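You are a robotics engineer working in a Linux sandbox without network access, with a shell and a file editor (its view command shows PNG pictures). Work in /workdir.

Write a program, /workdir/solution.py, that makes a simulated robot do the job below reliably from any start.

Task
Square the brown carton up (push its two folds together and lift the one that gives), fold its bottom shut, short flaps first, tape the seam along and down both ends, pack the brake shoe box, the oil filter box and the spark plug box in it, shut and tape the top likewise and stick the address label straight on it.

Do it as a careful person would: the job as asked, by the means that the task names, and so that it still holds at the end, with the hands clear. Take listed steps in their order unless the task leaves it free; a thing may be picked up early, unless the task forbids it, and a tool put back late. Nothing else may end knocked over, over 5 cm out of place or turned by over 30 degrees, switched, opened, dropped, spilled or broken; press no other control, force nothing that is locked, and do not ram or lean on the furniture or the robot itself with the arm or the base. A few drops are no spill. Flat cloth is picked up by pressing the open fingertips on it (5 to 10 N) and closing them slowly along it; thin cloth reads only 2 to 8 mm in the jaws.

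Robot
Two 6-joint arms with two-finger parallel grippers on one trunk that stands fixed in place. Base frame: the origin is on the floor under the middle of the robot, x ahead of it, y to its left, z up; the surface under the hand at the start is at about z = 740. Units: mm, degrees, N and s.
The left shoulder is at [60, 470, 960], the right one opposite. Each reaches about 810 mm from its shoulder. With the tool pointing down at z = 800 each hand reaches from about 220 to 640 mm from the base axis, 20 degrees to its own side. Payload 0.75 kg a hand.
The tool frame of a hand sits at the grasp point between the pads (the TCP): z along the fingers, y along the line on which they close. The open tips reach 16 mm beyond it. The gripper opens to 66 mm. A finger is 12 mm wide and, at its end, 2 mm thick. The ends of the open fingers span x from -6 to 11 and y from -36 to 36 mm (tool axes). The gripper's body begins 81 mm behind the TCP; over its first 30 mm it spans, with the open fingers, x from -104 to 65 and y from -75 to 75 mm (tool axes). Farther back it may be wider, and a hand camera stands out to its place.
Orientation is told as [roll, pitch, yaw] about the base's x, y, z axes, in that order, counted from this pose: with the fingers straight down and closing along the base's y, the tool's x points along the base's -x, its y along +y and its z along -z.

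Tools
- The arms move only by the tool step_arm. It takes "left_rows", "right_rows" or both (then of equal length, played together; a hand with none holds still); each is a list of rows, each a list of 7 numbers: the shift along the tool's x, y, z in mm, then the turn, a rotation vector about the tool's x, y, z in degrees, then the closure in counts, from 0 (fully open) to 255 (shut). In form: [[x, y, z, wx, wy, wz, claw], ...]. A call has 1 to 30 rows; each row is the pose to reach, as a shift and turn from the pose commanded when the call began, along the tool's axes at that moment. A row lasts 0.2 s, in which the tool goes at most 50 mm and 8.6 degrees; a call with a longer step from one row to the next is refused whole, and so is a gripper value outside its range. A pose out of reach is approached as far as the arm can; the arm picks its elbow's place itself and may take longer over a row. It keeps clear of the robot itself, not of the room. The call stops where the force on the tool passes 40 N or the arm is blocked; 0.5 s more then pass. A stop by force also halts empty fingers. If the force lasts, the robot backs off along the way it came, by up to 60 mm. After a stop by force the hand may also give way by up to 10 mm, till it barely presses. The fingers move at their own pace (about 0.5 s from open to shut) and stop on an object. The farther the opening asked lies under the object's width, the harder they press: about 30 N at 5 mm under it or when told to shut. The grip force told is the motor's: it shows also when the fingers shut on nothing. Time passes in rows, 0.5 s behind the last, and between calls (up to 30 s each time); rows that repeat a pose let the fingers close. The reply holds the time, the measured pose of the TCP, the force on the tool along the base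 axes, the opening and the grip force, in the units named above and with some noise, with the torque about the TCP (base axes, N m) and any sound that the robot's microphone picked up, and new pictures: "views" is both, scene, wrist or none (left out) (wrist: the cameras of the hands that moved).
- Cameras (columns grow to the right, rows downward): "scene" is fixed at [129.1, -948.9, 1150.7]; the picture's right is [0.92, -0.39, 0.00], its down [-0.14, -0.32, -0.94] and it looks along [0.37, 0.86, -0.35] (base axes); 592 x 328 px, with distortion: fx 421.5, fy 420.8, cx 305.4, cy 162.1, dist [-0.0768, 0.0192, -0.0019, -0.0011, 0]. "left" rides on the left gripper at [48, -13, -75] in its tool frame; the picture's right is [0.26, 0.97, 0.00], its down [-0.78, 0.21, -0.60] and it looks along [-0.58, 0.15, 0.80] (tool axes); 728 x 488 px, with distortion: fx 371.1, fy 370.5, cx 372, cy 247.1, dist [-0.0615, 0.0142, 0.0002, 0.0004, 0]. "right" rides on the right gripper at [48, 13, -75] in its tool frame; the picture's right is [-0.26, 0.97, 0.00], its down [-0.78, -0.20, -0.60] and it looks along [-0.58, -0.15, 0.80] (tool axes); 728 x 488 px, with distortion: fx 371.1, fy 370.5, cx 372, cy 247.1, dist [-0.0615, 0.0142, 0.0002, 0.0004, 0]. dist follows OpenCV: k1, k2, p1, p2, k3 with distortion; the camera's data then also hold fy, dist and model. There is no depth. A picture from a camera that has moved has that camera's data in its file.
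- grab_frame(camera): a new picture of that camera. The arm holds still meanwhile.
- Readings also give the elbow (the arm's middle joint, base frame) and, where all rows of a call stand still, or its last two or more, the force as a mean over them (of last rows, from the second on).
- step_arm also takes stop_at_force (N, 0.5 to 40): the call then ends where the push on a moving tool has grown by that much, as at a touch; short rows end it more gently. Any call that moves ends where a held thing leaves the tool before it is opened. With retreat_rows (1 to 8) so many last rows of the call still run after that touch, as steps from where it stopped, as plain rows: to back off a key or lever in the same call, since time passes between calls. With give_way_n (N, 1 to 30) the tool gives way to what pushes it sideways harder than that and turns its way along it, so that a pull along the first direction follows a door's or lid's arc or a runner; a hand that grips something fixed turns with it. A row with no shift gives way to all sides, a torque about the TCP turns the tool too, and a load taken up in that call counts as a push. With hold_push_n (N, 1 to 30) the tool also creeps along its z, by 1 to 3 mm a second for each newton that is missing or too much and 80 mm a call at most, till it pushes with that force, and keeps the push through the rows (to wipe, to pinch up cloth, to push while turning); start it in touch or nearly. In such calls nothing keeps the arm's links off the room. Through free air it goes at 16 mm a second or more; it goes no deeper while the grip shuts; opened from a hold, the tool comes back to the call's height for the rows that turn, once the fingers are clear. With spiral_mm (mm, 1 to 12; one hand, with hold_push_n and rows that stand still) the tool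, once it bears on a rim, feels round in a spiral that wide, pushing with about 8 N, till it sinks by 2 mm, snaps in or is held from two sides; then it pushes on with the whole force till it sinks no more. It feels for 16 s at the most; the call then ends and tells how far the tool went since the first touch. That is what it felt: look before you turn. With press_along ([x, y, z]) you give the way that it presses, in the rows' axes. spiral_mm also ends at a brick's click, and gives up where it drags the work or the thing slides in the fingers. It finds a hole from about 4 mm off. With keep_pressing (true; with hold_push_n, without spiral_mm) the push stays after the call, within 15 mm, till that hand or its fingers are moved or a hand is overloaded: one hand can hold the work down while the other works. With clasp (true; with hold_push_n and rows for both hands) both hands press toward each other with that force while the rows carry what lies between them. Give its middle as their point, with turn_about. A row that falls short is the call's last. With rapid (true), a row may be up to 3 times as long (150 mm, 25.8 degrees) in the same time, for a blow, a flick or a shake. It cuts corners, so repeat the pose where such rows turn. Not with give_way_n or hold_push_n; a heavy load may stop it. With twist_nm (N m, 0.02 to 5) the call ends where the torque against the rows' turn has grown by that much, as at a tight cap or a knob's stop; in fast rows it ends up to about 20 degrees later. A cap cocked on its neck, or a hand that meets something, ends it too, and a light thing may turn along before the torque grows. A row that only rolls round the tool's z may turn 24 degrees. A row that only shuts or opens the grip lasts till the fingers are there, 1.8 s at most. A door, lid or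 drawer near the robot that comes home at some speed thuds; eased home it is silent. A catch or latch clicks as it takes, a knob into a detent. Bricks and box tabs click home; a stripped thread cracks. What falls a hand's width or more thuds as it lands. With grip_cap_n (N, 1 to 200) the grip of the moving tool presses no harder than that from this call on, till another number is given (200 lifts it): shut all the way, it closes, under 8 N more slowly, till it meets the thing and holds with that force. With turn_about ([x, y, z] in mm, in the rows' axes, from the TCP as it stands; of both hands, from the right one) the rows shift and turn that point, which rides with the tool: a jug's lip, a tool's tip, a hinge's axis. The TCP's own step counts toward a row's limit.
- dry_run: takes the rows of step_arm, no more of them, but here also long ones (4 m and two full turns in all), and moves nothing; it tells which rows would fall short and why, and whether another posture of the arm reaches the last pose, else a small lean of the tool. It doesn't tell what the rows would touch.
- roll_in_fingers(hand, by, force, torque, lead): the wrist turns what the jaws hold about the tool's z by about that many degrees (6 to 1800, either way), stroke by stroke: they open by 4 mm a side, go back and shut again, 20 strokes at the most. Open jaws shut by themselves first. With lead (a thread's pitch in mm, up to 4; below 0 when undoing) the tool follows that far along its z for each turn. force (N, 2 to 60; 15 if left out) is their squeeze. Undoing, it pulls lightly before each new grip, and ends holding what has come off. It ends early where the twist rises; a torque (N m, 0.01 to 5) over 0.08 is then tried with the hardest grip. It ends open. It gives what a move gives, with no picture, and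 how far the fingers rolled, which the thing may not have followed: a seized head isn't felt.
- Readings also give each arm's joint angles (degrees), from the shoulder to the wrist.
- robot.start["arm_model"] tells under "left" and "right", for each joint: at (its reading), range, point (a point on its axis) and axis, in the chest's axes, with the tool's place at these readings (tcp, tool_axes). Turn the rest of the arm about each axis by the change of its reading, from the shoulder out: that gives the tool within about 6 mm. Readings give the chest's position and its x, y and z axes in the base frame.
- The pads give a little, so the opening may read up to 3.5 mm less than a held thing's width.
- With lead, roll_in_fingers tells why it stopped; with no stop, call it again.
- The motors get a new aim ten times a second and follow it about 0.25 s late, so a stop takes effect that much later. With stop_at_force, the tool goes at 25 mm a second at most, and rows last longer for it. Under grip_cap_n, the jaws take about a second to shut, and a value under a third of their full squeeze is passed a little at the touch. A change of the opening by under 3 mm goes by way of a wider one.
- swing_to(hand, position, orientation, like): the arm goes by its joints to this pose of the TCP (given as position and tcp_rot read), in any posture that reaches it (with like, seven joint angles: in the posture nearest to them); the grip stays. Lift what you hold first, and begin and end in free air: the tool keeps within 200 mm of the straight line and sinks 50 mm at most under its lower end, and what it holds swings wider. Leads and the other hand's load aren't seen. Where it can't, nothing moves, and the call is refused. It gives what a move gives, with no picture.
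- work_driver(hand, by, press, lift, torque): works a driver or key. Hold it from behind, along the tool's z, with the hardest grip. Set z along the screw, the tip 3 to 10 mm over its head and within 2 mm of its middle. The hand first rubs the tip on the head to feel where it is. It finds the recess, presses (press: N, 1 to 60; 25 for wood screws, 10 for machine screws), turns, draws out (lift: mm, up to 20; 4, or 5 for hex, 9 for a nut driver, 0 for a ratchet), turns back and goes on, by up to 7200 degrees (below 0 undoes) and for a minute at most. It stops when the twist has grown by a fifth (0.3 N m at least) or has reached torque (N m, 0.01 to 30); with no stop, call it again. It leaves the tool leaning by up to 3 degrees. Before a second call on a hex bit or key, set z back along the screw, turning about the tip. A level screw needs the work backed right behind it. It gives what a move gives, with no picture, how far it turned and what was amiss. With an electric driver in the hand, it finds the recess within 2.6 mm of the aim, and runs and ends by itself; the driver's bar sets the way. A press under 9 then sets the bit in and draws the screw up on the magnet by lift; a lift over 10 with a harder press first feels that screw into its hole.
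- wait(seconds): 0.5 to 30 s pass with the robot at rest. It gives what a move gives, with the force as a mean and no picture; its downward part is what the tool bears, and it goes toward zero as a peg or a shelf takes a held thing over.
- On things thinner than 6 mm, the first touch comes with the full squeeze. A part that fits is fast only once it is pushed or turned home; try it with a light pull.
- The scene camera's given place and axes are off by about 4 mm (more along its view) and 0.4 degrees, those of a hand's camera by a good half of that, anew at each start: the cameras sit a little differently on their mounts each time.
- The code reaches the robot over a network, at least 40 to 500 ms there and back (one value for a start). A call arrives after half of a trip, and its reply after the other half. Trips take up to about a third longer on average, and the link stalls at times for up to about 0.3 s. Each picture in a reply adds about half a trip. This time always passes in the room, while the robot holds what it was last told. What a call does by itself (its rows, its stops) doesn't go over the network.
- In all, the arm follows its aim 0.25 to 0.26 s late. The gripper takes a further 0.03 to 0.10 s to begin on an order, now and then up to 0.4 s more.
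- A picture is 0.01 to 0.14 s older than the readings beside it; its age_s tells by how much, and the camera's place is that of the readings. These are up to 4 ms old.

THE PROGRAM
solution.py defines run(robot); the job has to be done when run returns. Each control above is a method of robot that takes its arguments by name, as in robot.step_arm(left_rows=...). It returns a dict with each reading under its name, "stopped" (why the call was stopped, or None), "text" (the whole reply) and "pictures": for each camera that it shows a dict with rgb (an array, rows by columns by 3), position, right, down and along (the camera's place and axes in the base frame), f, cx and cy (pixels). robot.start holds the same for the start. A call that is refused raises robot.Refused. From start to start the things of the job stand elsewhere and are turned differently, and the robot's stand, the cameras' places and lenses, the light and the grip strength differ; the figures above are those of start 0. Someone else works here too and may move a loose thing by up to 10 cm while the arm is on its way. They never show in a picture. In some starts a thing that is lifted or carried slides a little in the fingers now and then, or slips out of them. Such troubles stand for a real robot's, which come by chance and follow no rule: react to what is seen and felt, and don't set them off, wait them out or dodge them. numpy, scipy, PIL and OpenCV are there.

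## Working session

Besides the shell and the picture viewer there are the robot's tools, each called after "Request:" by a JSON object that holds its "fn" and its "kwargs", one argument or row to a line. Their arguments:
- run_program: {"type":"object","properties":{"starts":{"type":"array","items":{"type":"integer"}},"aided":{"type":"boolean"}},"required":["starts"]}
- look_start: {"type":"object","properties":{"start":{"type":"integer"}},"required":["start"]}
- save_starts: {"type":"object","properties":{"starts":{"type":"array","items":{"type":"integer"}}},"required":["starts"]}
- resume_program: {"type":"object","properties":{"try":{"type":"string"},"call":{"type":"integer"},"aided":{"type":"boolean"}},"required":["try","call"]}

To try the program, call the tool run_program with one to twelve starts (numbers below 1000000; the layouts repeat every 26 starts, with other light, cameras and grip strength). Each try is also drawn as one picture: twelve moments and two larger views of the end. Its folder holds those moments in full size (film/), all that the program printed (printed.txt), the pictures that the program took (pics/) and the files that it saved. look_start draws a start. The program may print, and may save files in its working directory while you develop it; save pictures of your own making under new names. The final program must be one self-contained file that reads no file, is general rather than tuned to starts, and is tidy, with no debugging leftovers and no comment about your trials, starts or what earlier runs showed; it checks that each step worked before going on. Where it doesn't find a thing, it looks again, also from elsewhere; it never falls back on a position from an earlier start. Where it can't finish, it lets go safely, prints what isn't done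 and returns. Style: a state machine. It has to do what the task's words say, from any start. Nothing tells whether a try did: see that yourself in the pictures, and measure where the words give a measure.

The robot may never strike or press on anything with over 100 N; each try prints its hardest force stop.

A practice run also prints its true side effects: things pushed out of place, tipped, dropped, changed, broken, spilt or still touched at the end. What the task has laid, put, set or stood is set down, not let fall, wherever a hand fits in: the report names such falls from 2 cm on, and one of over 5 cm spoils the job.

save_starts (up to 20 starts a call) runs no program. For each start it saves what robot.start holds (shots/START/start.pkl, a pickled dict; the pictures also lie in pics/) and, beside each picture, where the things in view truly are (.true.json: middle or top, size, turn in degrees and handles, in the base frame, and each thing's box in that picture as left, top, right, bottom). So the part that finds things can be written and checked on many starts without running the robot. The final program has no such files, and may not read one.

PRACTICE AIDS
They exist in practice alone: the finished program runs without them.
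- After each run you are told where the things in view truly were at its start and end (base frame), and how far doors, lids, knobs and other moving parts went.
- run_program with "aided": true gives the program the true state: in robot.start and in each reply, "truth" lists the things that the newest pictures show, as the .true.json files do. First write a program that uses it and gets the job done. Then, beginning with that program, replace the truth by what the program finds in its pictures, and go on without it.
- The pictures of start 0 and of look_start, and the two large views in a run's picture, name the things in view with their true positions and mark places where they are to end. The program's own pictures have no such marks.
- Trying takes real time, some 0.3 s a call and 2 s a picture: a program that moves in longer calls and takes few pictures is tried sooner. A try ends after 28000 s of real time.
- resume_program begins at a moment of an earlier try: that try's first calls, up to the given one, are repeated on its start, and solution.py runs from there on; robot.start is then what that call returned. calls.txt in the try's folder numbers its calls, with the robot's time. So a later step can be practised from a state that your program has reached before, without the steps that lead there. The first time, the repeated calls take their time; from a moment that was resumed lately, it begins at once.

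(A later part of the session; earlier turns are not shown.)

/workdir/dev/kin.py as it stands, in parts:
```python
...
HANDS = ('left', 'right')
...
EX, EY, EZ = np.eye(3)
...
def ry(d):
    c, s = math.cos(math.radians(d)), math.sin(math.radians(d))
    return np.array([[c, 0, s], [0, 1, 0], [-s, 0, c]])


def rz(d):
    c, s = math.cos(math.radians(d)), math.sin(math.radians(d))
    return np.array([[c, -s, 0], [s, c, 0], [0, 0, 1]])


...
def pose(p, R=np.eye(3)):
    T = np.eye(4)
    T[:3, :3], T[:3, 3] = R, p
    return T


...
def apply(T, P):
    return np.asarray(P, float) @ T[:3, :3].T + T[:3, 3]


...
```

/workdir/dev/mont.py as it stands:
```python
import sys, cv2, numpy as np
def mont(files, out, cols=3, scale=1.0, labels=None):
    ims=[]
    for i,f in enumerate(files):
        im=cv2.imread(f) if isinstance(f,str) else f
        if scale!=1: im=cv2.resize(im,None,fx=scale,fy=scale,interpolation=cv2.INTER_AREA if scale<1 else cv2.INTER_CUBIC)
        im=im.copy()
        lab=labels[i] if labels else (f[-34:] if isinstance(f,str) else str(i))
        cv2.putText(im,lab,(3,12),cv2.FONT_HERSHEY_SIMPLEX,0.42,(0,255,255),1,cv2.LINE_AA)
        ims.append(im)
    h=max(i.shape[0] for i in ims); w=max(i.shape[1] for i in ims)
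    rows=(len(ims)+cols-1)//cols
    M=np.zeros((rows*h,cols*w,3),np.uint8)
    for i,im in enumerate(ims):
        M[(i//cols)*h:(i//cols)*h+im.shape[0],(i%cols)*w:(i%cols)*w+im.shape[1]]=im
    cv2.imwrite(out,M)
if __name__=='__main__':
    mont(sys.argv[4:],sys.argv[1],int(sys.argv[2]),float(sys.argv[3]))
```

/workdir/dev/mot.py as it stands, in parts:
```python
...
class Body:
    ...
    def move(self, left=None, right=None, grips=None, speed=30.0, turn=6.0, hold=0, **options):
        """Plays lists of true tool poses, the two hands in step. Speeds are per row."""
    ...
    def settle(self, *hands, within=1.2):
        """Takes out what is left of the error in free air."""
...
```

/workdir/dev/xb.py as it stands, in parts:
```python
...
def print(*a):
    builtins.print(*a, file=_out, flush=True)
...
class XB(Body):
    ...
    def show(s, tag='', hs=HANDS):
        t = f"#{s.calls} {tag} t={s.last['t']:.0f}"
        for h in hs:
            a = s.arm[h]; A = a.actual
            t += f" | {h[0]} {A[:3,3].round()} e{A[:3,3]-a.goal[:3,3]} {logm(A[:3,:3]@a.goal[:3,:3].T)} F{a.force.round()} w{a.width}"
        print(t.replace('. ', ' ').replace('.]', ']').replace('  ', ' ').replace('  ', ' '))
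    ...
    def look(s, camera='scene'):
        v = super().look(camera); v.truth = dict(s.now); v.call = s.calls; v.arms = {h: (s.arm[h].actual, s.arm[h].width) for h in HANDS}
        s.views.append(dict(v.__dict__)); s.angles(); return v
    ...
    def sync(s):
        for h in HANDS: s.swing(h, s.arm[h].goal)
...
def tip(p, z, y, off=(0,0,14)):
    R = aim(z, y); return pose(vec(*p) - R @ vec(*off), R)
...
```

```bash
cd /workdir; ls; ls dev; cat dev/kin.py
```

```text
__pycache__
dev
pics
runs
shots
solution.py
start0
view
ba.py
base.py
e_cal.py
e_gun.py
e_gun2.py
e_hand.py
e_sq.py
fitcal.py
fitsag.py
kin.py
mk.sh
mont.py
mot.py
o.sh
sift_test.py
tools.py
vis.py
xb.py
xbot.py
import math
import numpy as np
import cv2
from scipy.spatial.transform import Rotation as Rot
from scipy.optimize import least_squares

HANDS = ('left', 'right')
TABLE = 740.0
EX, EY, EZ = np.eye(3)
DOWN = np.diag([-1.0, 1.0, -1.0])
SHOULDER = {'left': np.array([60.0, 470.0, 960.0]), 'right': np.array([60.0, -470.0, 960.0])}
SIGN = {'left': np.array([-1, 1, 1, -1, 1, -1.0]), 'right': np.ones(6)}
Q_LO = np.array([-175, -104, 2, -175, -105, -175.0])
Q_HI = np.array([175, 70, 178, 175, 126, 175.0])
UPPER, UPPER_BEND, FORE, WRIST = math.hypot(60, 300), math.degrees(math.atan2(60, 300)), 300.0, 199.7


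def vec(*a):
    return np.array(a, float)


def unit(v):
    v = np.asarray(v, float)
    return v / np.linalg.norm(v)


def rx(d):
    c, s = math.cos(math.radians(d)), math.sin(math.radians(d))
    return np.array([[1, 0, 0], [0, c, -s], [0, s, c]])


def ry(d):
    c, s = math.cos(math.radians(d)), math.sin(math.radians(d))
    return np.array([[c, 0, s], [0, 1, 0], [-s, 0, c]])


def rz(d):
    c, s = math.cos(math.radians(d)), math.sin(math.radians(d))
    return np.array([[c, -s, 0], [s, c, 0], [0, 0, 1]])


def expm(w):
    """Rotation matrix of a rotation vector in degrees."""
    return cv2.Rodrigues(np.radians(np.asarray(w, float)))[0]


def logm(R):
    return Rot.from_matrix(R).as_rotvec(degrees=True)


def from_rpy(r):
    return rz(r[2]) @ ry(r[1]) @ rx(r[0]) @ DOWN


def to_rpy(R):
    return Rot.from_matrix(R @ DOWN).as_euler('xyz', degrees=True)


def aim(z, y):
    """Tool axes with the fingers along z, closing as nearly along y as can be."""
    z = unit(z)
    y = unit(np.asarray(y, float) - z * np.dot(y, z))
    return np.column_stack([np.cross(y, z), y, z])


def pose(p, R=np.eye(3)):
    T = np.eye(4)
    T[:3, :3], T[:3, 3] = R, p
    return T


def inv(T):
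    return pose(-T[:3, :3].T @ T[:3, 3], T[:3, :3].T)


def apply(T, P):
    return np.asarray(P, float) @ T[:3, :3].T + T[:3, 3]


def wrap(a, period=360.0):
    return (a + period / 2) % period - period / 2


def chain(hand, q):
    """Tool pose, and a point on and the direction of each joint axis."""
    R1 = rz(q[0])
    R2 = R1 @ ry(q[1])
    R3 = R2 @ ry(q[2])
    R4 = R3 @ rz(q[3])
    R5 = R4 @ ry(q[4])
    s = SHOULDER[hand]
    e = s + R2 @ vec(60, 0, 300)
    w = e + FORE * R3[:, 2]
    T = pose(w + WRIST * R5[:, 2], R5 @ rz(q[5]))
    return T, np.array([s, s, e, w, w, w]), np.array([EZ, R1[:, 1], R1[:, 1], R3[:, 2], R4[:, 1], R5[:, 2]])


def fk(hand, q):
    return chain(hand, q)[0]


def ik(hand, T, near=None):
    """Joint angles for a tool pose (the wrist's posture nearest to `near`), or None beyond the arm's length."""
    w = T[:3, 3] - WRIST * T[:3, 2] - SHOULDER[hand]
    r, d = math.hypot(w[0], w[1]), np.linalg.norm(w)
    c = (d * d - UPPER ** 2 - FORE ** 2) / (2 * UPPER * FORE)
    if abs(c) > 1:
        return None
    bend = math.acos(c)
    q1 = math.degrees(math.atan2(w[1], w[0]))
    q2 = math.degrees(math.atan2(r, w[2]) - math.atan2(FORE * math.sin(bend), UPPER + FORE * c)) - UPPER_BEND
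    q3 = math.degrees(bend) + UPPER_BEND
    M = (rz(q1) @ ry(q2 + q3)).T @ T[:3, :3]
    q5 = math.degrees(math.acos(min(1, max(-1, M[2, 2]))))
    q4 = math.degrees(math.atan2(M[1, 2], M[0, 2]))
    q6 = math.degrees(math.atan2(M[2, 1], -M[2, 0]))
    a, b = vec(q1, q2, q3, q4, q5, q6), vec(q1, q2, q3, wrap(q4 + 180), -q5, wrap(q6 + 180))
    if near is None:
        return a
    for q in (a, b):
        q[[3, 5]] = near[[3, 5]] + wrap(q[[3, 5]] - near[[3, 5]])
    return a if np.abs(a - near).sum() <= np.abs(b - near).sum() else b


def slack(q):
    """Degrees left to the nearest joint stop or to the stretched elbow."""
    if q is None:
        return -99.0
    return float(min((q - Q_LO).min(), (Q_HI - q).min(), q[2] - 22))


def joints(hand, reading):
    return np.delete(np.array(reading[hand + '_joint angles'], float), 2) * SIGN[hand]


def read_pose(hand, reading):
    return pose(reading[hand + '_position'], from_rpy(reading[hand + '_tcp_rot']))


def blend(A, B, s):
    return pose(A[:3, 3] + s * (B[:3, 3] - A[:3, 3]), A[:3, :3] @ expm(s * logm(A[:3, :3].T @ B[:3, :3])))


def apart(A, B):
    return float(np.linalg.norm(A[:3, 3] - B[:3, 3])), float(np.linalg.norm(logm(A[:3, :3].T @ B[:3, :3])))
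```

```bash
cd /workdir/dev; cat vis.py mot.py xb.py; cat mk.sh o.sh; cat e_sq.py
```

```text
class View:
    """A picture with its lens and the camera's pose (columns: right, down, along)."""

    def __init__(self, pic):
        self.rgb = np.ascontiguousarray(pic['rgb'])
        self.h, self.w = self.rgb.shape[:2]
        self.K = np.array([[pic['f'], 0, pic['cx']], [0, pic.get('fy', pic['f']), pic['cy']], [0, 0, 1.0]])
        self.dist = np.array(pic.get('dist', np.zeros(5)), float)
        u, _, vt = np.linalg.svd(np.column_stack([pic['right'], pic['down'], pic['along']]))
        self.T = pose(pic['position'], u @ vt)

    def project(self, P, T=None):
        T = self.T if T is None else T
        c = (np.asarray(P, float) - T[:3, 3]) @ T[:3, :3]
        z = np.maximum(c[..., 2], 1e-3)
        x, y = c[..., 0] / z, c[..., 1] / z
        r2 = np.minimum(x * x + y * y, 2.5)
        k1, k2, p1, p2, k3 = self.dist
        s = 1 + r2 * (k1 + r2 * (k2 + r2 * k3))
        xc, yc = np.clip(x, -2, 2), np.clip(y, -2, 2)
        u = x * s + 2 * p1 * xc * yc + p2 * (r2 + 2 * xc * xc)
        v = y * s + p1 * (r2 + 2 * yc * yc) + 2 * p2 * xc * yc
        return np.stack([self.K[0, 0] * u + self.K[0, 2], self.K[1, 1] * v + self.K[1, 2]], -1)

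    def rays(self, px, T=None):
        T = self.T if T is None else T
        n = cv2.undistortPoints(np.asarray(px, float).reshape(-1, 1, 2), self.K, self.dist).reshape(-1, 2)
        return np.column_stack([n, np.ones(len(n))]) @ T[:3, :3].T

    def on_level(self, px, z, T=None):
        T = self.T if T is None else T
        d = self.rays(px, T)
        return T[:3, 3] + d * ((z - T[2, 3]) / np.minimum(d[:, 2], -1e-6))[:, None]

CAMERA = {'left': pose((48, -13, -75), aim((-0.58, 0.15, 0.80), (-0.78, 0.21, -0.60))),
          'right': pose((48, 13, -75), aim((-0.58, -0.15, 0.80), (-0.78, -0.20, -0.60)))}


# Servo model, per joint: sag (degrees per N m of weight), friction at rest and its growth with the load.
SAG = vec(0, 0.154, 0.11, 0.6, 0.4, 0)
STICK = vec(0.24, 0.15, 0.10, 0.30, 0.12, 0.42)
STICK_LOAD = vec(0, 0.07, 0.085, 0.1, 0.06, 0.5)
FLEX = vec(0, 0.03, -0.2, 0, 0, 0)
OPEN, SHUT = 0, 255


class Trouble(Exception):
    """A step did not work."""


class Arm:
    """One arm: turns true tool poses into commands, allowing for joint offsets, sag and friction."""

    def __init__(self, hand, reading):
        self.hand = hand
        self.offset = np.zeros(6)
        self.mount = np.eye(4)
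        self.load = (0.0, np.zeros(3))
        self.way = np.zeros(6)
        self.bias = np.zeros(6)
        self.grip = OPEN if reading[hand + '_gripper_width'] > 60 else SHUT
        self.take(reading)
        self.adopt()

    def take(self, reading):
        self.read = read_pose(self.hand, reading)
        q = ik(self.hand, self.read, joints(self.hand, reading))
        self.q_read = joints(self.hand, reading) if q is None else q
        self.width = reading[self.hand + '_gripper_width']
        self.force = np.array(reading[self.hand + '_force'], float)

    def adopt(self):
        """Takes the pose that the arm is in as its goal."""
        self.sent, self.q, self.goal = self.read.copy(), self.true_joints(self.q_read), self.actual
        self.way, self.bias, self.synced = np.zeros(6), np.zeros(6), False

    def weight(self, q):
        T, P, A = chain(self.hand, q)
        tau = np.zeros(6)
        for mass, at, n in ((0.8, (P[1] + P[2]) / 2, 2), (0.75, (P[2] + P[3]) / 2, 3),
                            (1.0, apply(T, (0, 0, -120)), 6), (self.load[0], apply(T, self.load[1]), 6)):
            d = at - P[:n]
            tau[:n] += 0.00981 * mass * (A[:n, 1] * d[:, 0] - A[:n, 0] * d[:, 1])
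        return tau

    def true_joints(self, q_read, offset=None):
        return q_read + (self.offset if offset is None else offset) + FLEX * self.weight(q_read)

    @property
    def actual(self):
        return fk(self.hand, self.true_joints(self.q_read))

    def command(self, q, way):
        tau = self.weight(q)
        return q - self.offset - (FLEX + SAG) * tau + way * (STICK + STICK_LOAD * np.abs(tau)) + self.bias

    def reaches(self, poses, start=None, margin=1.5):
        """The last joint angles if the arm can pass through all poses in turn, else None."""
        q = self.q if start is None else start
        for T in poses:
            q = ik(self.hand, T, q)
            if q is None or slack(q - self.offset) < margin:
                return None
        return q


class Body:
    """Both arms and the cameras."""

    def __init__(self, robot):
        self.robot = robot
        self.last = robot.start
        self.arm = {h: Arm(h, robot.start) for h in HANDS}
        self.left, self.right = self.arm['left'], self.arm['right']
        self.scene_fix = np.eye(4)

    def note(self, reply):
        if 'left_position' in reply:
            self.last = reply
            for arm in self.arm.values():
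                arm.take(reply)
        return reply

    def move(self, left=None, right=None, grips=None, speed=30.0, turn=6.0, hold=0, **options):
        """Plays lists of true tool poses, the two hands in step. Speeds are per row."""
        plan = {h: [p] if isinstance(p, np.ndarray) else list(p) for h, p in (('left', left), ('right', right))
                if p is not None}
        for h, grip in (grips or {}).items():
            self.arm[h].grip = grip
            plan.setdefault(h, [self.arm[h].goal])
        count = max(len(p) for p in plan.values())
        poses, before = {h: [] for h in plan}, {h: self.arm[h].goal for h in plan}
        for i in range(count):
            target = {h: p[min(i, len(p) - 1)] for h, p in plan.items()}
            gaps = np.array([apart(before[h], target[h]) for h in plan]) / (speed, turn)
            n = max(1, math.ceil(gaps.max() - 1e-6))
            for h in plan:
                poses[h] += [blend(before[h], target[h], (k + 1) / n) for k in range(n)]
            before = target
        steps = {}
        for h in plan:
            arm, steps[h] = self.arm[h], []
            q, way, turning = arm.q, arm.way.copy(), arm.q.copy()
            for T in poses[h] + poses[h][-1:] * hold:
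                q = ik(h, T, q)
                if q is None or slack(q - arm.offset) < 0.5:
                    raise Trouble(f'the {h} arm does not reach {np.round(T[:3, 3])} {np.round(to_rpy(T[:3, :3]))} {q}')
                moved = np.abs(q - turning) > 0.06
                way = np.where(moved, np.sign(q - turning), way)
                turning = np.where(moved, q, turning)
                steps[h].append((T, q, way, fk(h, np.clip(arm.command(q, way), Q_LO + 0.1, Q_HI - 0.1))))
        return self.send(steps, options)

    def send(self, steps, options):
        spread = {h: [] for h in steps}
        before = {h: self.arm[h].sent for h in steps}
        for row in zip(*steps.values()):
            gaps = np.array([apart(before[h], s[3]) for h, s in zip(steps, row)]) / (49.0, 8.4)
            n = max(1, math.ceil(gaps.max()))
            for h, s in zip(steps, row):
                spread[h] += [s[:3] + (blend(before[h], s[3], (k + 1) / n),) for k in range(n)]
                before[h] = s[3]
        total = len(next(iter(spread.values())))
        size = math.ceil(total / math.ceil(total / 30))
        for first in range(0, total, size):
            rows = {}
            for h, s in spread.items():
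                local = [inv(self.arm[h].sent) @ step[3] for step in s[first:first + size]]
                rows[h + '_rows'] = [[*map(float, D[:3, 3]), *map(float, logm(D[:3, :3])), self.arm[h].grip]
                                     for D in local]
            reply = self.note(self.robot.step_arm(**rows, **options))
            for h, s in spread.items():
                arm = self.arm[h]
                if reply['stopped']:
                    arm.adopt()
                else:
                    arm.goal, arm.q, arm.way, arm.sent = s[first:first + size][-1]
            if reply['stopped']:
                return False
        return True

    def swing(self, hand, T, q=None):
        """Goes to a pose by the joints; this also ties the command to a known pose."""
        arm = self.arm[hand]
        if q is None:
            q = ik(hand, T, arm.q)
            if slack(q) < 2:
                q = ik(hand, T)
        if slack(q) < 1:
            raise Trouble(f'the {hand} arm does not reach {np.round(T[:3, 3])}')
        arm.bias = np.zeros(6)
        way = np.where(np.abs(q - arm.q) > 0.06, np.sign(q - arm.q), arm.way)
        qc = np.clip(arm.command(q, way), Q_LO + 0.1, Q_HI - 0.1)
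        sent = fk(hand, qc)
        try:
            reply = self.note(self.robot.swing_to(
                hand=hand, position=[float(a) for a in sent[:3, 3]], orientation=[float(a) for a in to_rpy(sent[:3, :3])],
                like=[float(a) for a in np.insert(qc * SIGN[hand], 2, 0)]))
        except self.robot.Refused as why:
            raise Trouble(f'the {hand} arm cannot swing: {why}')
        if reply['stopped']:
            arm.adopt()
            return False
        arm.goal, arm.q, arm.way, arm.sent, arm.synced = T.copy(), q, way, sent, True
        return True

    def settle(self, *hands, within=1.2):
        """Takes out what is left of the error in free air."""
        for _ in range(3):
            steps = {}
            for h in hands:
                arm = self.arm[h]
                off, turned = apart(arm.actual, arm.goal)
                if off > within or turned > within * 0.7:
                    error = arm.q - arm.true_joints(arm.q_read)
                    big = np.abs(error) > 0.05
                    same = big & (np.sign(error) == arm.way)
                    arm.bias = arm.bias + np.where(same | (big & (np.abs(error) > 0.4)), error, 0)
                    way = np.where(big, np.sign(error), arm.way)
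                    steps[h] = [(arm.goal, arm.q, way, fk(h, arm.command(arm.q, way)))]
            if not steps:
                return
            self.send(steps, {})

    def grasp(self, **grips):
        self.move(grips=grips, hold=2)

    def look(self, camera):
        return self.placed(camera, self.note(self.robot.grab_frame(camera=camera))['pictures'][camera])

    def placed(self, camera, picture):
        """The picture, with its camera where it truly is."""
        view = View(picture)
        view.camera, view.told = camera, view.T.copy()
        if camera == 'scene':
            view.T = view.told @ self.scene_fix
        else:
            arm = self.arm[camera]
            view.q_read, view.local, view.width = arm.q_read.copy(), inv(arm.read) @ view.told, arm.width
            view.tool = arm.actual
            view.T = view.tool @ view.local @ arm.mount
        return view

import pickle, time, builtins, traceback
np.set_printoptions(suppress=True, precision=1, linewidth=220)
_out = open('out.txt', 'w')
def print(*a):
    builtins.print(*a, file=_out, flush=True)
CAL11 = dict(left=([-.31,-.06,.46,1.11,.28,2.14],[1.27,-1.16,-.7,-.22,-.1,-.1]), right=([1.24,.93,-.37,-3.44,-.1,-3.34],[1.56,.9,4.06,-.2,.14,.06]))
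class XB(Body):
    def __init__(s, robot, cal=CAL11):
        s.watch = ['brown carton']; s.truth = {}; s.now = {}; s.views = []; s.calls = 0
        super().__init__(robot)
        for h, (o, m) in (cal or {}).items():
            s.arm[h].offset = vec(*o); s.arm[h].mount = pose(m[:3], expm(m[3:])); s.arm[h].adopt()
        s.note(robot.start); s.calls = 0
    def note(s, r):
        s.calls += 1
        if r.get('pictures'):
            s.now = {t['name'].replace('brown carton ', ''): t for t in r.get('truth', [])}
            s.truth.update(s.now)
        if r.get('stopped'): print('STOPPED', r['stopped'])
        for k in r:
            if 'sound' in k or 'hear' in k: print('SOUND', k, r[k])
        return super().note(r)
    def show(s, tag='', hs=HANDS):
        t = f"#{s.calls} {tag} t={s.last['t']:.0f}"
        for h in hs:
            a = s.arm[h]; A = a.actual
            t += f" | {h[0]} {A[:3,3].round()} e{A[:3,3]-a.goal[:3,3]} {logm(A[:3,:3]@a.goal[:3,:3].T)} F{a.force.round()} w{a.width}"
        print(t.replace('. ', ' ').replace('.]', ']').replace('  ', ' ').replace('  ', ' '))
    def angles(s):
        ang = ' '.join(f"{k[0]}{k.split()[1][0].upper()}={t['now']:.0f}" for k, t in sorted(s.now.items()) if 'now' in t and (abs(t['now']) > 1.5 and k != 'back wall'))
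        line = ang + ''.join(f" {k.split()[-1]}{[round(a) for a in t['centre']]} y{t['yaw']:.0f} t{t['tilt']}" for k, t in s.now.items() if k in s.watch)
        if line != getattr(s, 'line', ''): print('    ', line)
        s.line = line
    def look(s, camera='scene'):
        v = super().look(camera); v.truth = dict(s.now); v.call = s.calls; v.arms = {h: (s.arm[h].actual, s.arm[h].width) for h in HANDS}
        s.views.append(dict(v.__dict__)); s.angles(); return v
    def save(s):
        pickle.dump(s.views, open('views.pkl', 'wb'))
    def sync(s):
        for h in HANDS: s.swing(h, s.arm[h].goal)
def run(robot):
    b = XB(robot)
    try: exp(b)
    except Exception: print(traceback.format_exc())
    b.save()
def tip(p, z, y, off=(0,0,14)):
    R = aim(z, y); return pose(vec(*p) - R @ vec(*off), R)
def camat(b, h, pos, target, right, up=14):
    z = unit(vec(*target) - vec(*pos)); x = unit(vec(*right) - z*(z@vec(*right)))
    C = pose(pos, np.column_stack([x, np.cross(z, x), z]) @ rx(-up))
    return C @ inv(CAMERA[h])
def glide(b, h, T, q=None):
    a = b.arm[h]
    if q is None:
        q = ik(h, T, a.q)
        if slack(q) < 2: q = ik(h, T)
    n = max(1, int(np.abs(q - a.q).max() / 3))
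    return b.move(**{h: [fk(h, a.q + (q - a.q) * (k + 1) / n) for k in range(n)]})
#!/bin/bash
cd /workdir/dev; cat kin.py "$@" > ../solution.py; python3 -m py_compile ../solution.py
#!/bin/bash
# print the last run's log, and montage of its pictures: o.sh [cols scale first last]
cd /workdir; R=$(ls -d runs/* | tail -1); date +%T; echo $R; grep -v '^ *$' $R/out.txt | cut -c1-260
python3 - "$@" <<'P'
exec(open('/workdir/dev/tools.py').read())
a=sys.argv[1:]; V=views()
if len(a)>2: V=[V[int(i)] for i in a[2:] if int(i)<len(V)]
ims=[cv2.resize(v.rgb[...,::-1],(728,int(728*v.h/v.w)),interpolation=cv2.INTER_CUBIC) for v in V]
if V: mont(ims,'/workdir/view/a.png',int(a[0]) if a else 3,float(a[1]) if a else 0.8,[f'#{v.call} {v.camera}' for v in V])
P
def exp(b):
    b.sync()
    C = pose([440,-25,740], rz(-90))   # X to the right fold, Y to top, Z up
    def L(tilt, x=-112, z=1):
        return C @ tip([x, -10, z], ry(-tilt) @ -EZ, EY, (3.5, 0, 14))
    def Rr(th, squeeze, tilt, dz=0):
        f = vec(110, 0, 3) + ry(-th) @ vec(150 - squeeze, 0, -3)
        return C @ tip(f + vec(0,0,dz), ry(tilt) @ -EZ, -EY, (3.5, 0, 14))
    print(ik('left', L(10), b.left.q), ik('right', Rr(0, 0, 22), b.right.q), L(10)[:3,0], Rr(0,0,22)[:3,0])
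    up = pose([0,0,90])
    b.move(left=up @ L(0, -125), right=up @ Rr(0, -20, 22))
    b.move(left=L(0, -125, 1), right=Rr(0, -20, 22, 1), speed=15); b.settle(*HANDS); b.show('down')
    b.move(left=L(0, -115, 1), right=Rr(0, -1, 22, 1), speed=4); b.show('in')
    b.look('left'); b.look('right')
    for th in (6, 12, 20, 30, 45, 60, 75, 90):
        t0 = getattr(b, 'th', 0); b.th = th
        ths = np.linspace(t0, th, 5)[1:]
        b.move(left=[L(max(0, t - 48), -115, 1 + max(0, t - 48)*.07) for t in ths], right=[Rr(t, 2, 22 + t * .7, 1) for t in ths], speed=6); b.show(f'th{th}')
        b.look()
    b.look('left'); b.look('right')
    b.move(right=pose([0,-90,0]) @ b.right.goal, speed=8); b.look(); b.robot.wait(seconds=10); b.look()
```

View /workdir/start0/pics/000_scene.png

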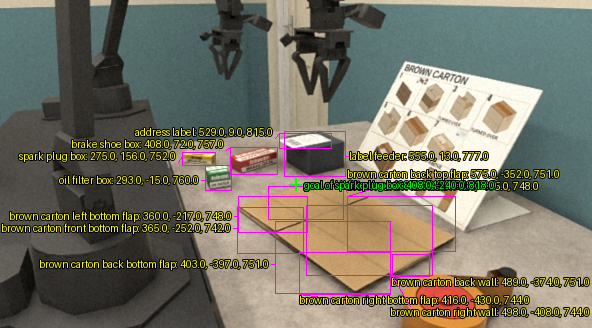

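```bash
cd /workdir; cat dev/tools.py; ls runs runs/011* view shots/11; cat shots/11/pics/*scene.true.json | python3 -c "
import json,sys
d=json.load(sys.stdin)
for t in (d if isinstance(d,list) else d.get('things',d)): print(t)"; cat runs/011*/out.txt
```

```text
import sys,pickle,glob,os
exec(open('/workdir/dev/kin.py').read()); exec(open('/workdir/dev/vis.py').read())
sys.path.insert(0,'/workdir/dev')
from mont import mont
np.set_printoptions(suppress=True, precision=1, linewidth=200)
def lastrun(): return sorted(glob.glob('/workdir/runs/*'))[-1]
def views(run=None):
    out=[]
    for d in pickle.load(open((run or lastrun())+'/views.pkl','rb')):
        v=View.__new__(View); v.__dict__.update(d); out.append(v)
    return out
def ortho(v,F,xr,yr,z,s=4,step=10):
    gx,gy=np.meshgrid(np.arange(xr[0],xr[1],1/s),np.arange(yr[1],yr[0],-1/s))
    uv=v.project(apply(F,np.stack([gx,gy,np.full_like(gx,z)],-1))).astype(np.float32)
    im=cv2.remap(v.rgb[...,::-1],uv[...,0],uv[...,1],cv2.INTER_CUBIC); im=(255*(im/255.)**0.7).astype(np.uint8); o=im.copy()
    for x in range(math.ceil(xr[0]/step)*step,xr[1],step):
        u=int((x-xr[0])*s); cv2.line(o,(u,0),(u,im.shape[0]),(255,255,0),1)
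        if x%(2*step)==0: cv2.putText(im,str(x),(u+1,im.shape[0]-4),0,0.4,(0,0,255),1)
    for y in range(math.ceil(yr[0]/step)*step,yr[1],step):
        u=int((yr[1]-y)*s); cv2.line(o,(0,u),(im.shape[1],u),(255,255,0),1)
        if y%(2*step)==0: cv2.putText(im,str(y),(2,u-1),0,0.4,(0,0,255),1)
    return cv2.addWeighted(im,0.75,o,0.25,0)
def tri(obs):
    A=np.zeros((3,3));b=np.zeros(3)
    for v,px in obs:
        d=unit(v.rays([px])[0]); M=np.eye(3)-np.outer(d,d); A+=M; b+=M@v.T[:3,3]
    p=np.linalg.solve(A,b); return p,[round(float(np.linalg.norm(v.project(p)-px)),1) for v,px in obs]
runs:
003_start2
004_start11
004_start33
004_start7
005_start11
005_start37
006_start11
007_start11
008_start11
009_start11
010_start11
011_start11

runs/011_start11:
calls.txt
film
film.png
out.txt
pics
printed.txt
solution.py
views.pkl

shots/11:
pics
start.pkl

view:
a.png
b.png
c.png
fm_left.png
fm_right.png
{'name': 'brown carton', 'centre': [440.0, -25.0, 742.0], 'size': [220.0, 101.0, 4.0], 'yaw': -90.0, 'tilt': 0, 'foot_top_z': [740.0, 743.0]}
{'name': 'brake shoe box', 'centre': [375.0, 225.0, 757.0], 'size': [116.0, 54.0, 34.0], 'yaw': 0.0, 'tilt': 0, 'foot_top_z': [740.0, 774.0], 'box': [221, 166, 242, 205]}
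{'name': 'brown carton inside', 'top': [395.0, -25.0, 818.0], 'size': [208.0, 138.0], 'yaw': -90.0}
{'name': 'oil filter box', 'centre': [446.0, 360.0, 760.0], 'size': [50.0, 50.0, 40.0], 'yaw': 148.0, 'tilt': 0, 'foot_top_z': [740.0, 780.0], 'box': [174, 155, 200, 175]}
{'name': 'spark plug box', 'centre': [341.0, 160.0, 752.0], 'size': [86.0, 24.0, 24.0], 'yaw': 167.0, 'tilt': 0, 'foot_top_z': [740.0, 764.0], 'box': [246, 181, 261, 211]}
{'name': 'address label', 'centre': [545.0, 220.0, 815.0], 'size': [76.0, 114.0, 0.0], 'yaw': -90.0, 'tilt': 0, 'foot_top_z': [814.0, 816.0], 'box': [215, 106, 242, 145]}
{'name': 'brown carton front bottom flap', 'centre': [351.0, -25.0, 742.0], 'handles': [[321.0, 11.0, 742.0]], 'moves': 'turns', 'axis': [0.0, 1.0, 0.0], 'pivot': [389.0, -25.0, 742.0], 'now': 0.0, 'shut_open': [90.0, 0.0], 'box': [280, 180, 329, 204]}
{'name': 'brown carton back bottom flap', 'centre': [351.0, -175.0, 751.0], 'handles': [[321.0, -211.0, 751.0]], 'moves': 'turns', 'axis': [0.0, -1.0, 0.0], 'pivot': [389.0, -175.0, 751.0], 'now': 0.0, 'shut_open': [90.0, 0.0], 'box': [328, 174, 399, 199]}
{'name': 'brown carton left bottom flap', 'centre': [355.0, 10.0, 748.0], 'handles': [[325.0, -14.0, 749.0]], 'moves': 'turns', 'axis': [0.0, -1.0, 0.03], 'pivot': [393.0, 10.0, 748.0], 'now': 0.0, 'shut_open': [90.0, 0.0], 'box': [279, 176, 316, 203]}
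{'name': 'brown carton back wall', 'centre': [440.0, -175.0, 751.0], 'moves': 'turns', 'axis': [-1.0, 0.0, 0.0], 'pivot': [440.0, -285.0, 749.0], 'now': 178.0, 'shut_open': [90.0, 0.0], 'box': [325, 142, 398, 175]}
{'name': 'brown carton left wall', 'centre': [440.0, 10.0, 748.0], 'moves': 'turns', 'axis': [-1.0, 0.0, 0.0], 'pivot': [440.0, -65.0, 749.0], 'now': 2.0, 'shut_open': [90.0, 0.0], 'box': [276, 145, 327, 178]}
{'name': 'label feeder', 'centre': [571.0, 220.0, 777.0], 'size': [120.0, 118.0, 75.0], 'yaw': -90.0, 'tilt': 0, 'foot_top_z': [740.0, 815.0], 'box': [208, 97, 252, 139]}
{'name': 'brown carton front top flap', 'centre': [529.0, -25.0, 742.0], 'handles': [[559.0, -25.0, 742.0]], 'moves': 'turns', 'axis': [0.0, -1.0, 0.0], 'pivot': [491.0, -25.0, 742.0], 'now': 0.0, 'shut_open': [90.0, 0.0], 'box': [277, 121, 326, 145]}
{'name': 'brown carton left top flap', 'centre': [525.0, 10.0, 748.0], 'handles': [[555.0, 10.0, 748.0]], 'moves': 'turns', 'axis': [0.0, 1.0, -0.03], 'pivot': [487.0, 10.0, 748.0], 'now': 0.0, 'shut_open': [90.0, 0.0], 'box': [277, 121, 324, 148]}
{'name': 'brown carton back top flap', 'centre': [529.0, -175.0, 751.0], 'handles': [[559.0, -175.0, 751.0]], 'moves': 'turns', 'axis': [0.0, 1.0, 0.0], 'pivot': [491.0, -175.0, 751.0], 'now': 0.0, 'shut_open': [90.0, 0.0], 'box': [325, 118, 395, 144]}
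{'name': 'red tape gun', 'centre': [464.0, -426.0, 769.0], 'size': [307.0, 125.0, 58.0], 'yaw': 10.0, 'tilt': 0, 'foot_top_z': [740.0, 798.0], 'handles': [[375.0, -459.0, 769.0]], 'box': [417, 94, 466, 196]}
[-43.4  47.1  77.1  -9.6  49.4  52.5] [  15.9   33.1  109.8   37.    36.8 -104.1] [-0.   1.  -0.2] [ 0.  -0.9 -0.4]
#5 down t=9 | l [430 97 755] e[0.3 0.7 0.3] [-0.2 -0.1 0.6] F[-6 6 5] w66.0 | r [ 441 -307 756] e[0.5 0 1 ] [ 0.2 -0.3 -0 ] F[-4 -0 3] w66.0
#6 in t=10 | l [433 94 755] e[3 7.8 0 ] [0.7 0.2 1.2] F[-10 13 8] w66.0 | r [ 440 -292 755] e[-0.1 -3.6 -0.7] [ 0.1 0.2 -0.8] F[-6 -4 4] w66.0
     lW=2 carton[442, -22, 742] y-91 t0
     lW=2 rW=2 carton[442, -22, 742] y-91 t0
#9 th6 t=13 | l [433 94 755] e[3.1 7.7 0 ] [0.8 0.2 1.2] F[-9 12 9] w66.0 | r [ 441 -291 769] e[ 1.3 -5.5 -1.3] [-0.3 -0.2 -0.3] F[ 8 -0 -5] w66.0
     lW=2 rW=2 carton[442, -22, 747] y-90 t3
#11 th12 t=15 | l [433 94 755] e[3.1 7.7 0 ] [0.8 0.2 1.1] F[-9 12 9] w66.0 | r [ 441 -291 784] e[ 1.3 -6.4 -1.2] [-0.2 -0.3 -0.4] F[ 7 -2 -4] w66.0
     lW=2 rW=2 carton[442, -22, 752] y-90 t5
#13 th20 t=17 | l [433 94 755] e[3.1 7.7 0 ] [0.8 0.2 1.1] F[-8 11 8] w66.0 | r [ 443 -289 806] e[ 2.8 -8.6 0.5] [-0.5 -0.4 -0.6] F[ 7 -3 -4] w66.0
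     lW=2 rW=2 carton[443, -22, 758] y-90 t9
#15 th30 t=20 | l [433 94 755] e[3.2 7.7 0 ] [0.9 0.2 1.1] F[-9 10 9] w66.0 | r [ 446 -286 827] e[ 6.2 -14.4 -0.7] [-0.7 -0.6 -1.1] F[ 5 -6 -2] w66.0
     lW=2 rW=2 carton[444, -20, 765] y-90 t12
#17 th45 t=22 | l [433 95 755] e[3.5 8.2 0 ] [1 0.2 1.3] F[-6 11 9] w66.0 | r [ 450 -273 860] e[ 9.9 -22.1 2.4] [-0.8 -1.1 -2.4] F[ 5 -13 1] w66.0
     lW=2 rW=2 carton[445, -17, 777] y-89 t19
#19 th60 t=25 | l [439 106 756] e[ 9.2 16.2 0.2] [1.3 0.4 1.7] F[2 3 6] w65.6 | r [ 458 -256 883] e[ 17.5 -33 3.1] [-0.4 -0.6 -3.5] F[ -9 -24 12] w66.0
     lW=2 rW=2 carton[451, -5, 786] y-89 t23
#21 th75 t=28 | l [435 96 758] e[4.5 3 1.2] [-0 -0.3 0.9] F[ 8 -5 -2] w66.0 | r [ 440 -191 893] e[ 0.3 -1.9 -0 ] [-0.1 0 -0.1] F[-6 -2 3] w66.0
     lW=2 rW=2 carton[449, -12, 799] y-89 t31
#23 th90 t=31 | l [432 95 757] e[ 2.5 -1.3 0.7] [-0.4 0.3 0.8] F[1 0 7] w66.0 | r [ 442 -153 896] e[ 1.9 -1.6 -0.8] [-0.1 -0.2 -0.3] F[-7 -3 3] w66.0
     lW=2 rW=2 carton[448, -9, 807] y-90 t37
     lW=2 rW=2 carton[448, -8, 807] y-90 t37
     lW=2 rW=2 carton[447, -20, 793] y-90 t28
```

```bash
cd /workdir/dev; cat > e_sq2.py <<'E'
def exp(b):
    b.sync()
    def frame():
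        b.look(); t = b.truth['brown carton']
        return pose([t['centre'][0], t['centre'][1], 740], rz(t['yaw']))
    C = frame()
    dz = dict(left=0, right=0)
    def L(t, x, z): return C @ tip([x, -10, z + dz['left']], ry(-t) @ -EZ, EY, (-1.5, 0, 15))
    def Rr(t, x, z): return C @ tip([x, -10, z + dz['right']], ry(t) @ -EZ, -EY, (-1.5, 0, 15))
    b.move(left=L(10, -125, 90), right=Rr(20, 275, 90))
    b.move(left=L(10, -125, 8), right=Rr(20, 275, 10), speed=15)
    b.move(left=L(10, -125, -8), right=Rr(20, 275, -6), speed=3, hold=1); b.show('touch')
    for h in HANDS: dz[h] = apply(b.arm[h].actual, (8.5, 0, 15))[2] - 740
    print(dz)
    for tl, zl, tr, zr in ((22, 4.5, 22, 5), (25, 4.5, 32, 8.7), (8, 2, 8, 3)):
        b.move(left=L(tl, -122, 12), right=Rr(tr, 272, 14), speed=6)
        b.move(left=L(tl, -118, zl), right=Rr(tr, 268, zr), speed=4); b.settle(*HANDS); b.show(f'var {tl} {tr}')
        for s in (8, 16, 24):
            b.move(left=L(tl, -110 + s, zl), right=Rr(tr, 260 - s, zr), speed=4); b.show(f's{s}'); b.look()
        b.look('left'); b.look('right')
        for up in (8, 20, 40):
            b.move(right=Rr(tr, 260 - s - up * up / 300, zr + up), speed=4); b.show(f'up{up}'); b.look()
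        if b.now['left wall']['now'] > 5: break
        b.move(right=Rr(tr, 260 - s, zr), speed=6)
        b.move(left=L(tl, -122, zl), right=Rr(tr, 272, zr), speed=6)
        C = frame()
E
./mk.sh vis.py mot.py xb.py e_sq2.py
```

```text
(no output)
```

Request:
{"fn": "run_program", "kwargs": {
  "starts": [11],
  "aided": true
}}

```text
start 11: the program ran to its end; ended at 77 s after 70 calls; force stops 1, the hardest at 40 N; side effects: none; picture: runs/012_start11/film.png
truly, at the start (base frame, mm): brown carton middle [440.0, -25.0, 742.0], turned -90.0 degrees; brake shoe box middle [375.0, 225.0, 757.0], turned 0.0 degrees; brown carton inside top [395.0, -25.0, 818.0], turned -90.0 degrees; oil filter box middle [446.0, 360.0, 760.0], turned 148.0 degrees; spark plug box middle [341.0, 160.0, 752.0], turned 167.0 degrees; address label middle [545.0, 220.0, 815.0], turned -90.0 degrees; brown carton front bottom flap middle [351.0, -25.0, 742.0], turned to 0.0 degrees (shut 90.0, open 0.0); brown carton back bottom flap middle [351.0, -175.0, 751.0], turned to 0.0 degrees (shut 90.0, open 0.0); brown carton left bottom flap middle [355.0, 10.0, 748.0], turned to 0.0 degrees (shut 90.0, open 0.0); brown carton back wall middle [440.0, -175.0, 751.0], turned to 178.0 degrees (shut 90.0, open 0.0); brown carton left wall middle [440.0, 10.0, 748.0], turned to 2.0 degrees (shut 90.0, open 0.0); label feeder middle [571.0, 220.0, 777.0], turned -90.0 degrees; brown carton front top flap middle [529.0, -25.0, 742.0], turned to 0.0 degrees (shut 90.0, open 0.0); brown carton left top flap middle [525.0, 10.0, 748.0], turned to 0.0 degrees (shut 90.0, open 0.0); brown carton back top flap middle [529.0, -175.0, 751.0], turned to 0.0 degrees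 (shut 90.0, open 0.0); red tape gun middle [464.0, -426.0, 769.0], turned 10.0 degrees
truly, at the end (base frame, mm): brown carton middle [462.0, -16.0, 742.0], turned -91.0 degrees; brake shoe box middle [375.0, 225.0, 757.0], turned 0.0 degrees; brown carton inside top [417.0, -15.0, 818.0], turned -91.0 degrees; oil filter box middle [446.0, 360.0, 760.0], turned 148.0 degrees; spark plug box middle [341.0, 160.0, 752.0], turned 167.0 degrees; address label middle [545.0, 220.0, 815.0], turned -90.0 degrees; brown carton left wall middle [462.0, 19.0, 748.0], turned to 2.0 degrees (shut 90.0, open 0.0); brown carton right wall middle [459.0, -201.0, 744.0], turned to 2.0 degrees (shut 90.0, open 0.0); brown carton left bottom flap middle [377.0, 20.0, 748.0], turned to 0.0 degrees (shut 90.0, open 0.0); brown carton back wall middle [460.0, -166.0, 751.0], turned to 178.0 degrees (shut 90.0, open 0.0); brown carton left top flap middle [547.0, 18.0, 748.0], turned to -0.0 degrees (shut 90.0, open 0.0); red tape gun middle [464.0, -426.0, 769.0], turned 10.0 degrees; brown carton front bottom flap middle [373.0, -15.0, 742.0], turned to 0.3 degrees (shut 90.0, open 0.0); brown carton back bottom flap middle [371.0, -165.0, 751.0], turned to 0.0 degrees (shut 90.0, open 0.0); brown carton back top flap middle [549.0, -167.0, 751.0], turned to 0.0 degrees (shut 90.0, open 0.0); brown carton front top flap middle [550.0, -17.0, 742.0], turned to 0.4 degrees (shut 90.0, open 0.0)
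truly, parts that move: brown carton front bottom flap turns from 90 (shut) to 0 (open) degrees: 0 at the start, 0 to 0.3 on the way, 0.3 at the end; brown carton back bottom flap turns from 90 (shut) to 0 (open) degrees: 0 at the start, 0 to 0 on the way, 0 at the end; brown carton left bottom flap turns from 90 (shut) to 0 (open) degrees: 0 at the start, 0 to 0 on the way, 0 at the end; brown carton back wall turns from 90 (shut) to 0 (open) degrees: 178 at the start, 175.9 to 178 on the way, 178 at the end; brown carton left wall turns from 90 (shut) to 0 (open) degrees: 2 at the start, 2 to 4.1 on the way, 2 at the end; brown carton front top flap turns from 90 (shut) to 0 (open) degrees: 0 at the start, 0 to 0.4 on the way, 0.4 at the end; brown carton left top flap turns from 90 (shut) to 0 (open) degrees: 0 at the start, 0 to 0 on the way, -0 at the end; brown carton back top flap turns from 90 (shut) to 0 (open) degrees: 0 at the start, 0 to 0 on the way, 0 at the end
```

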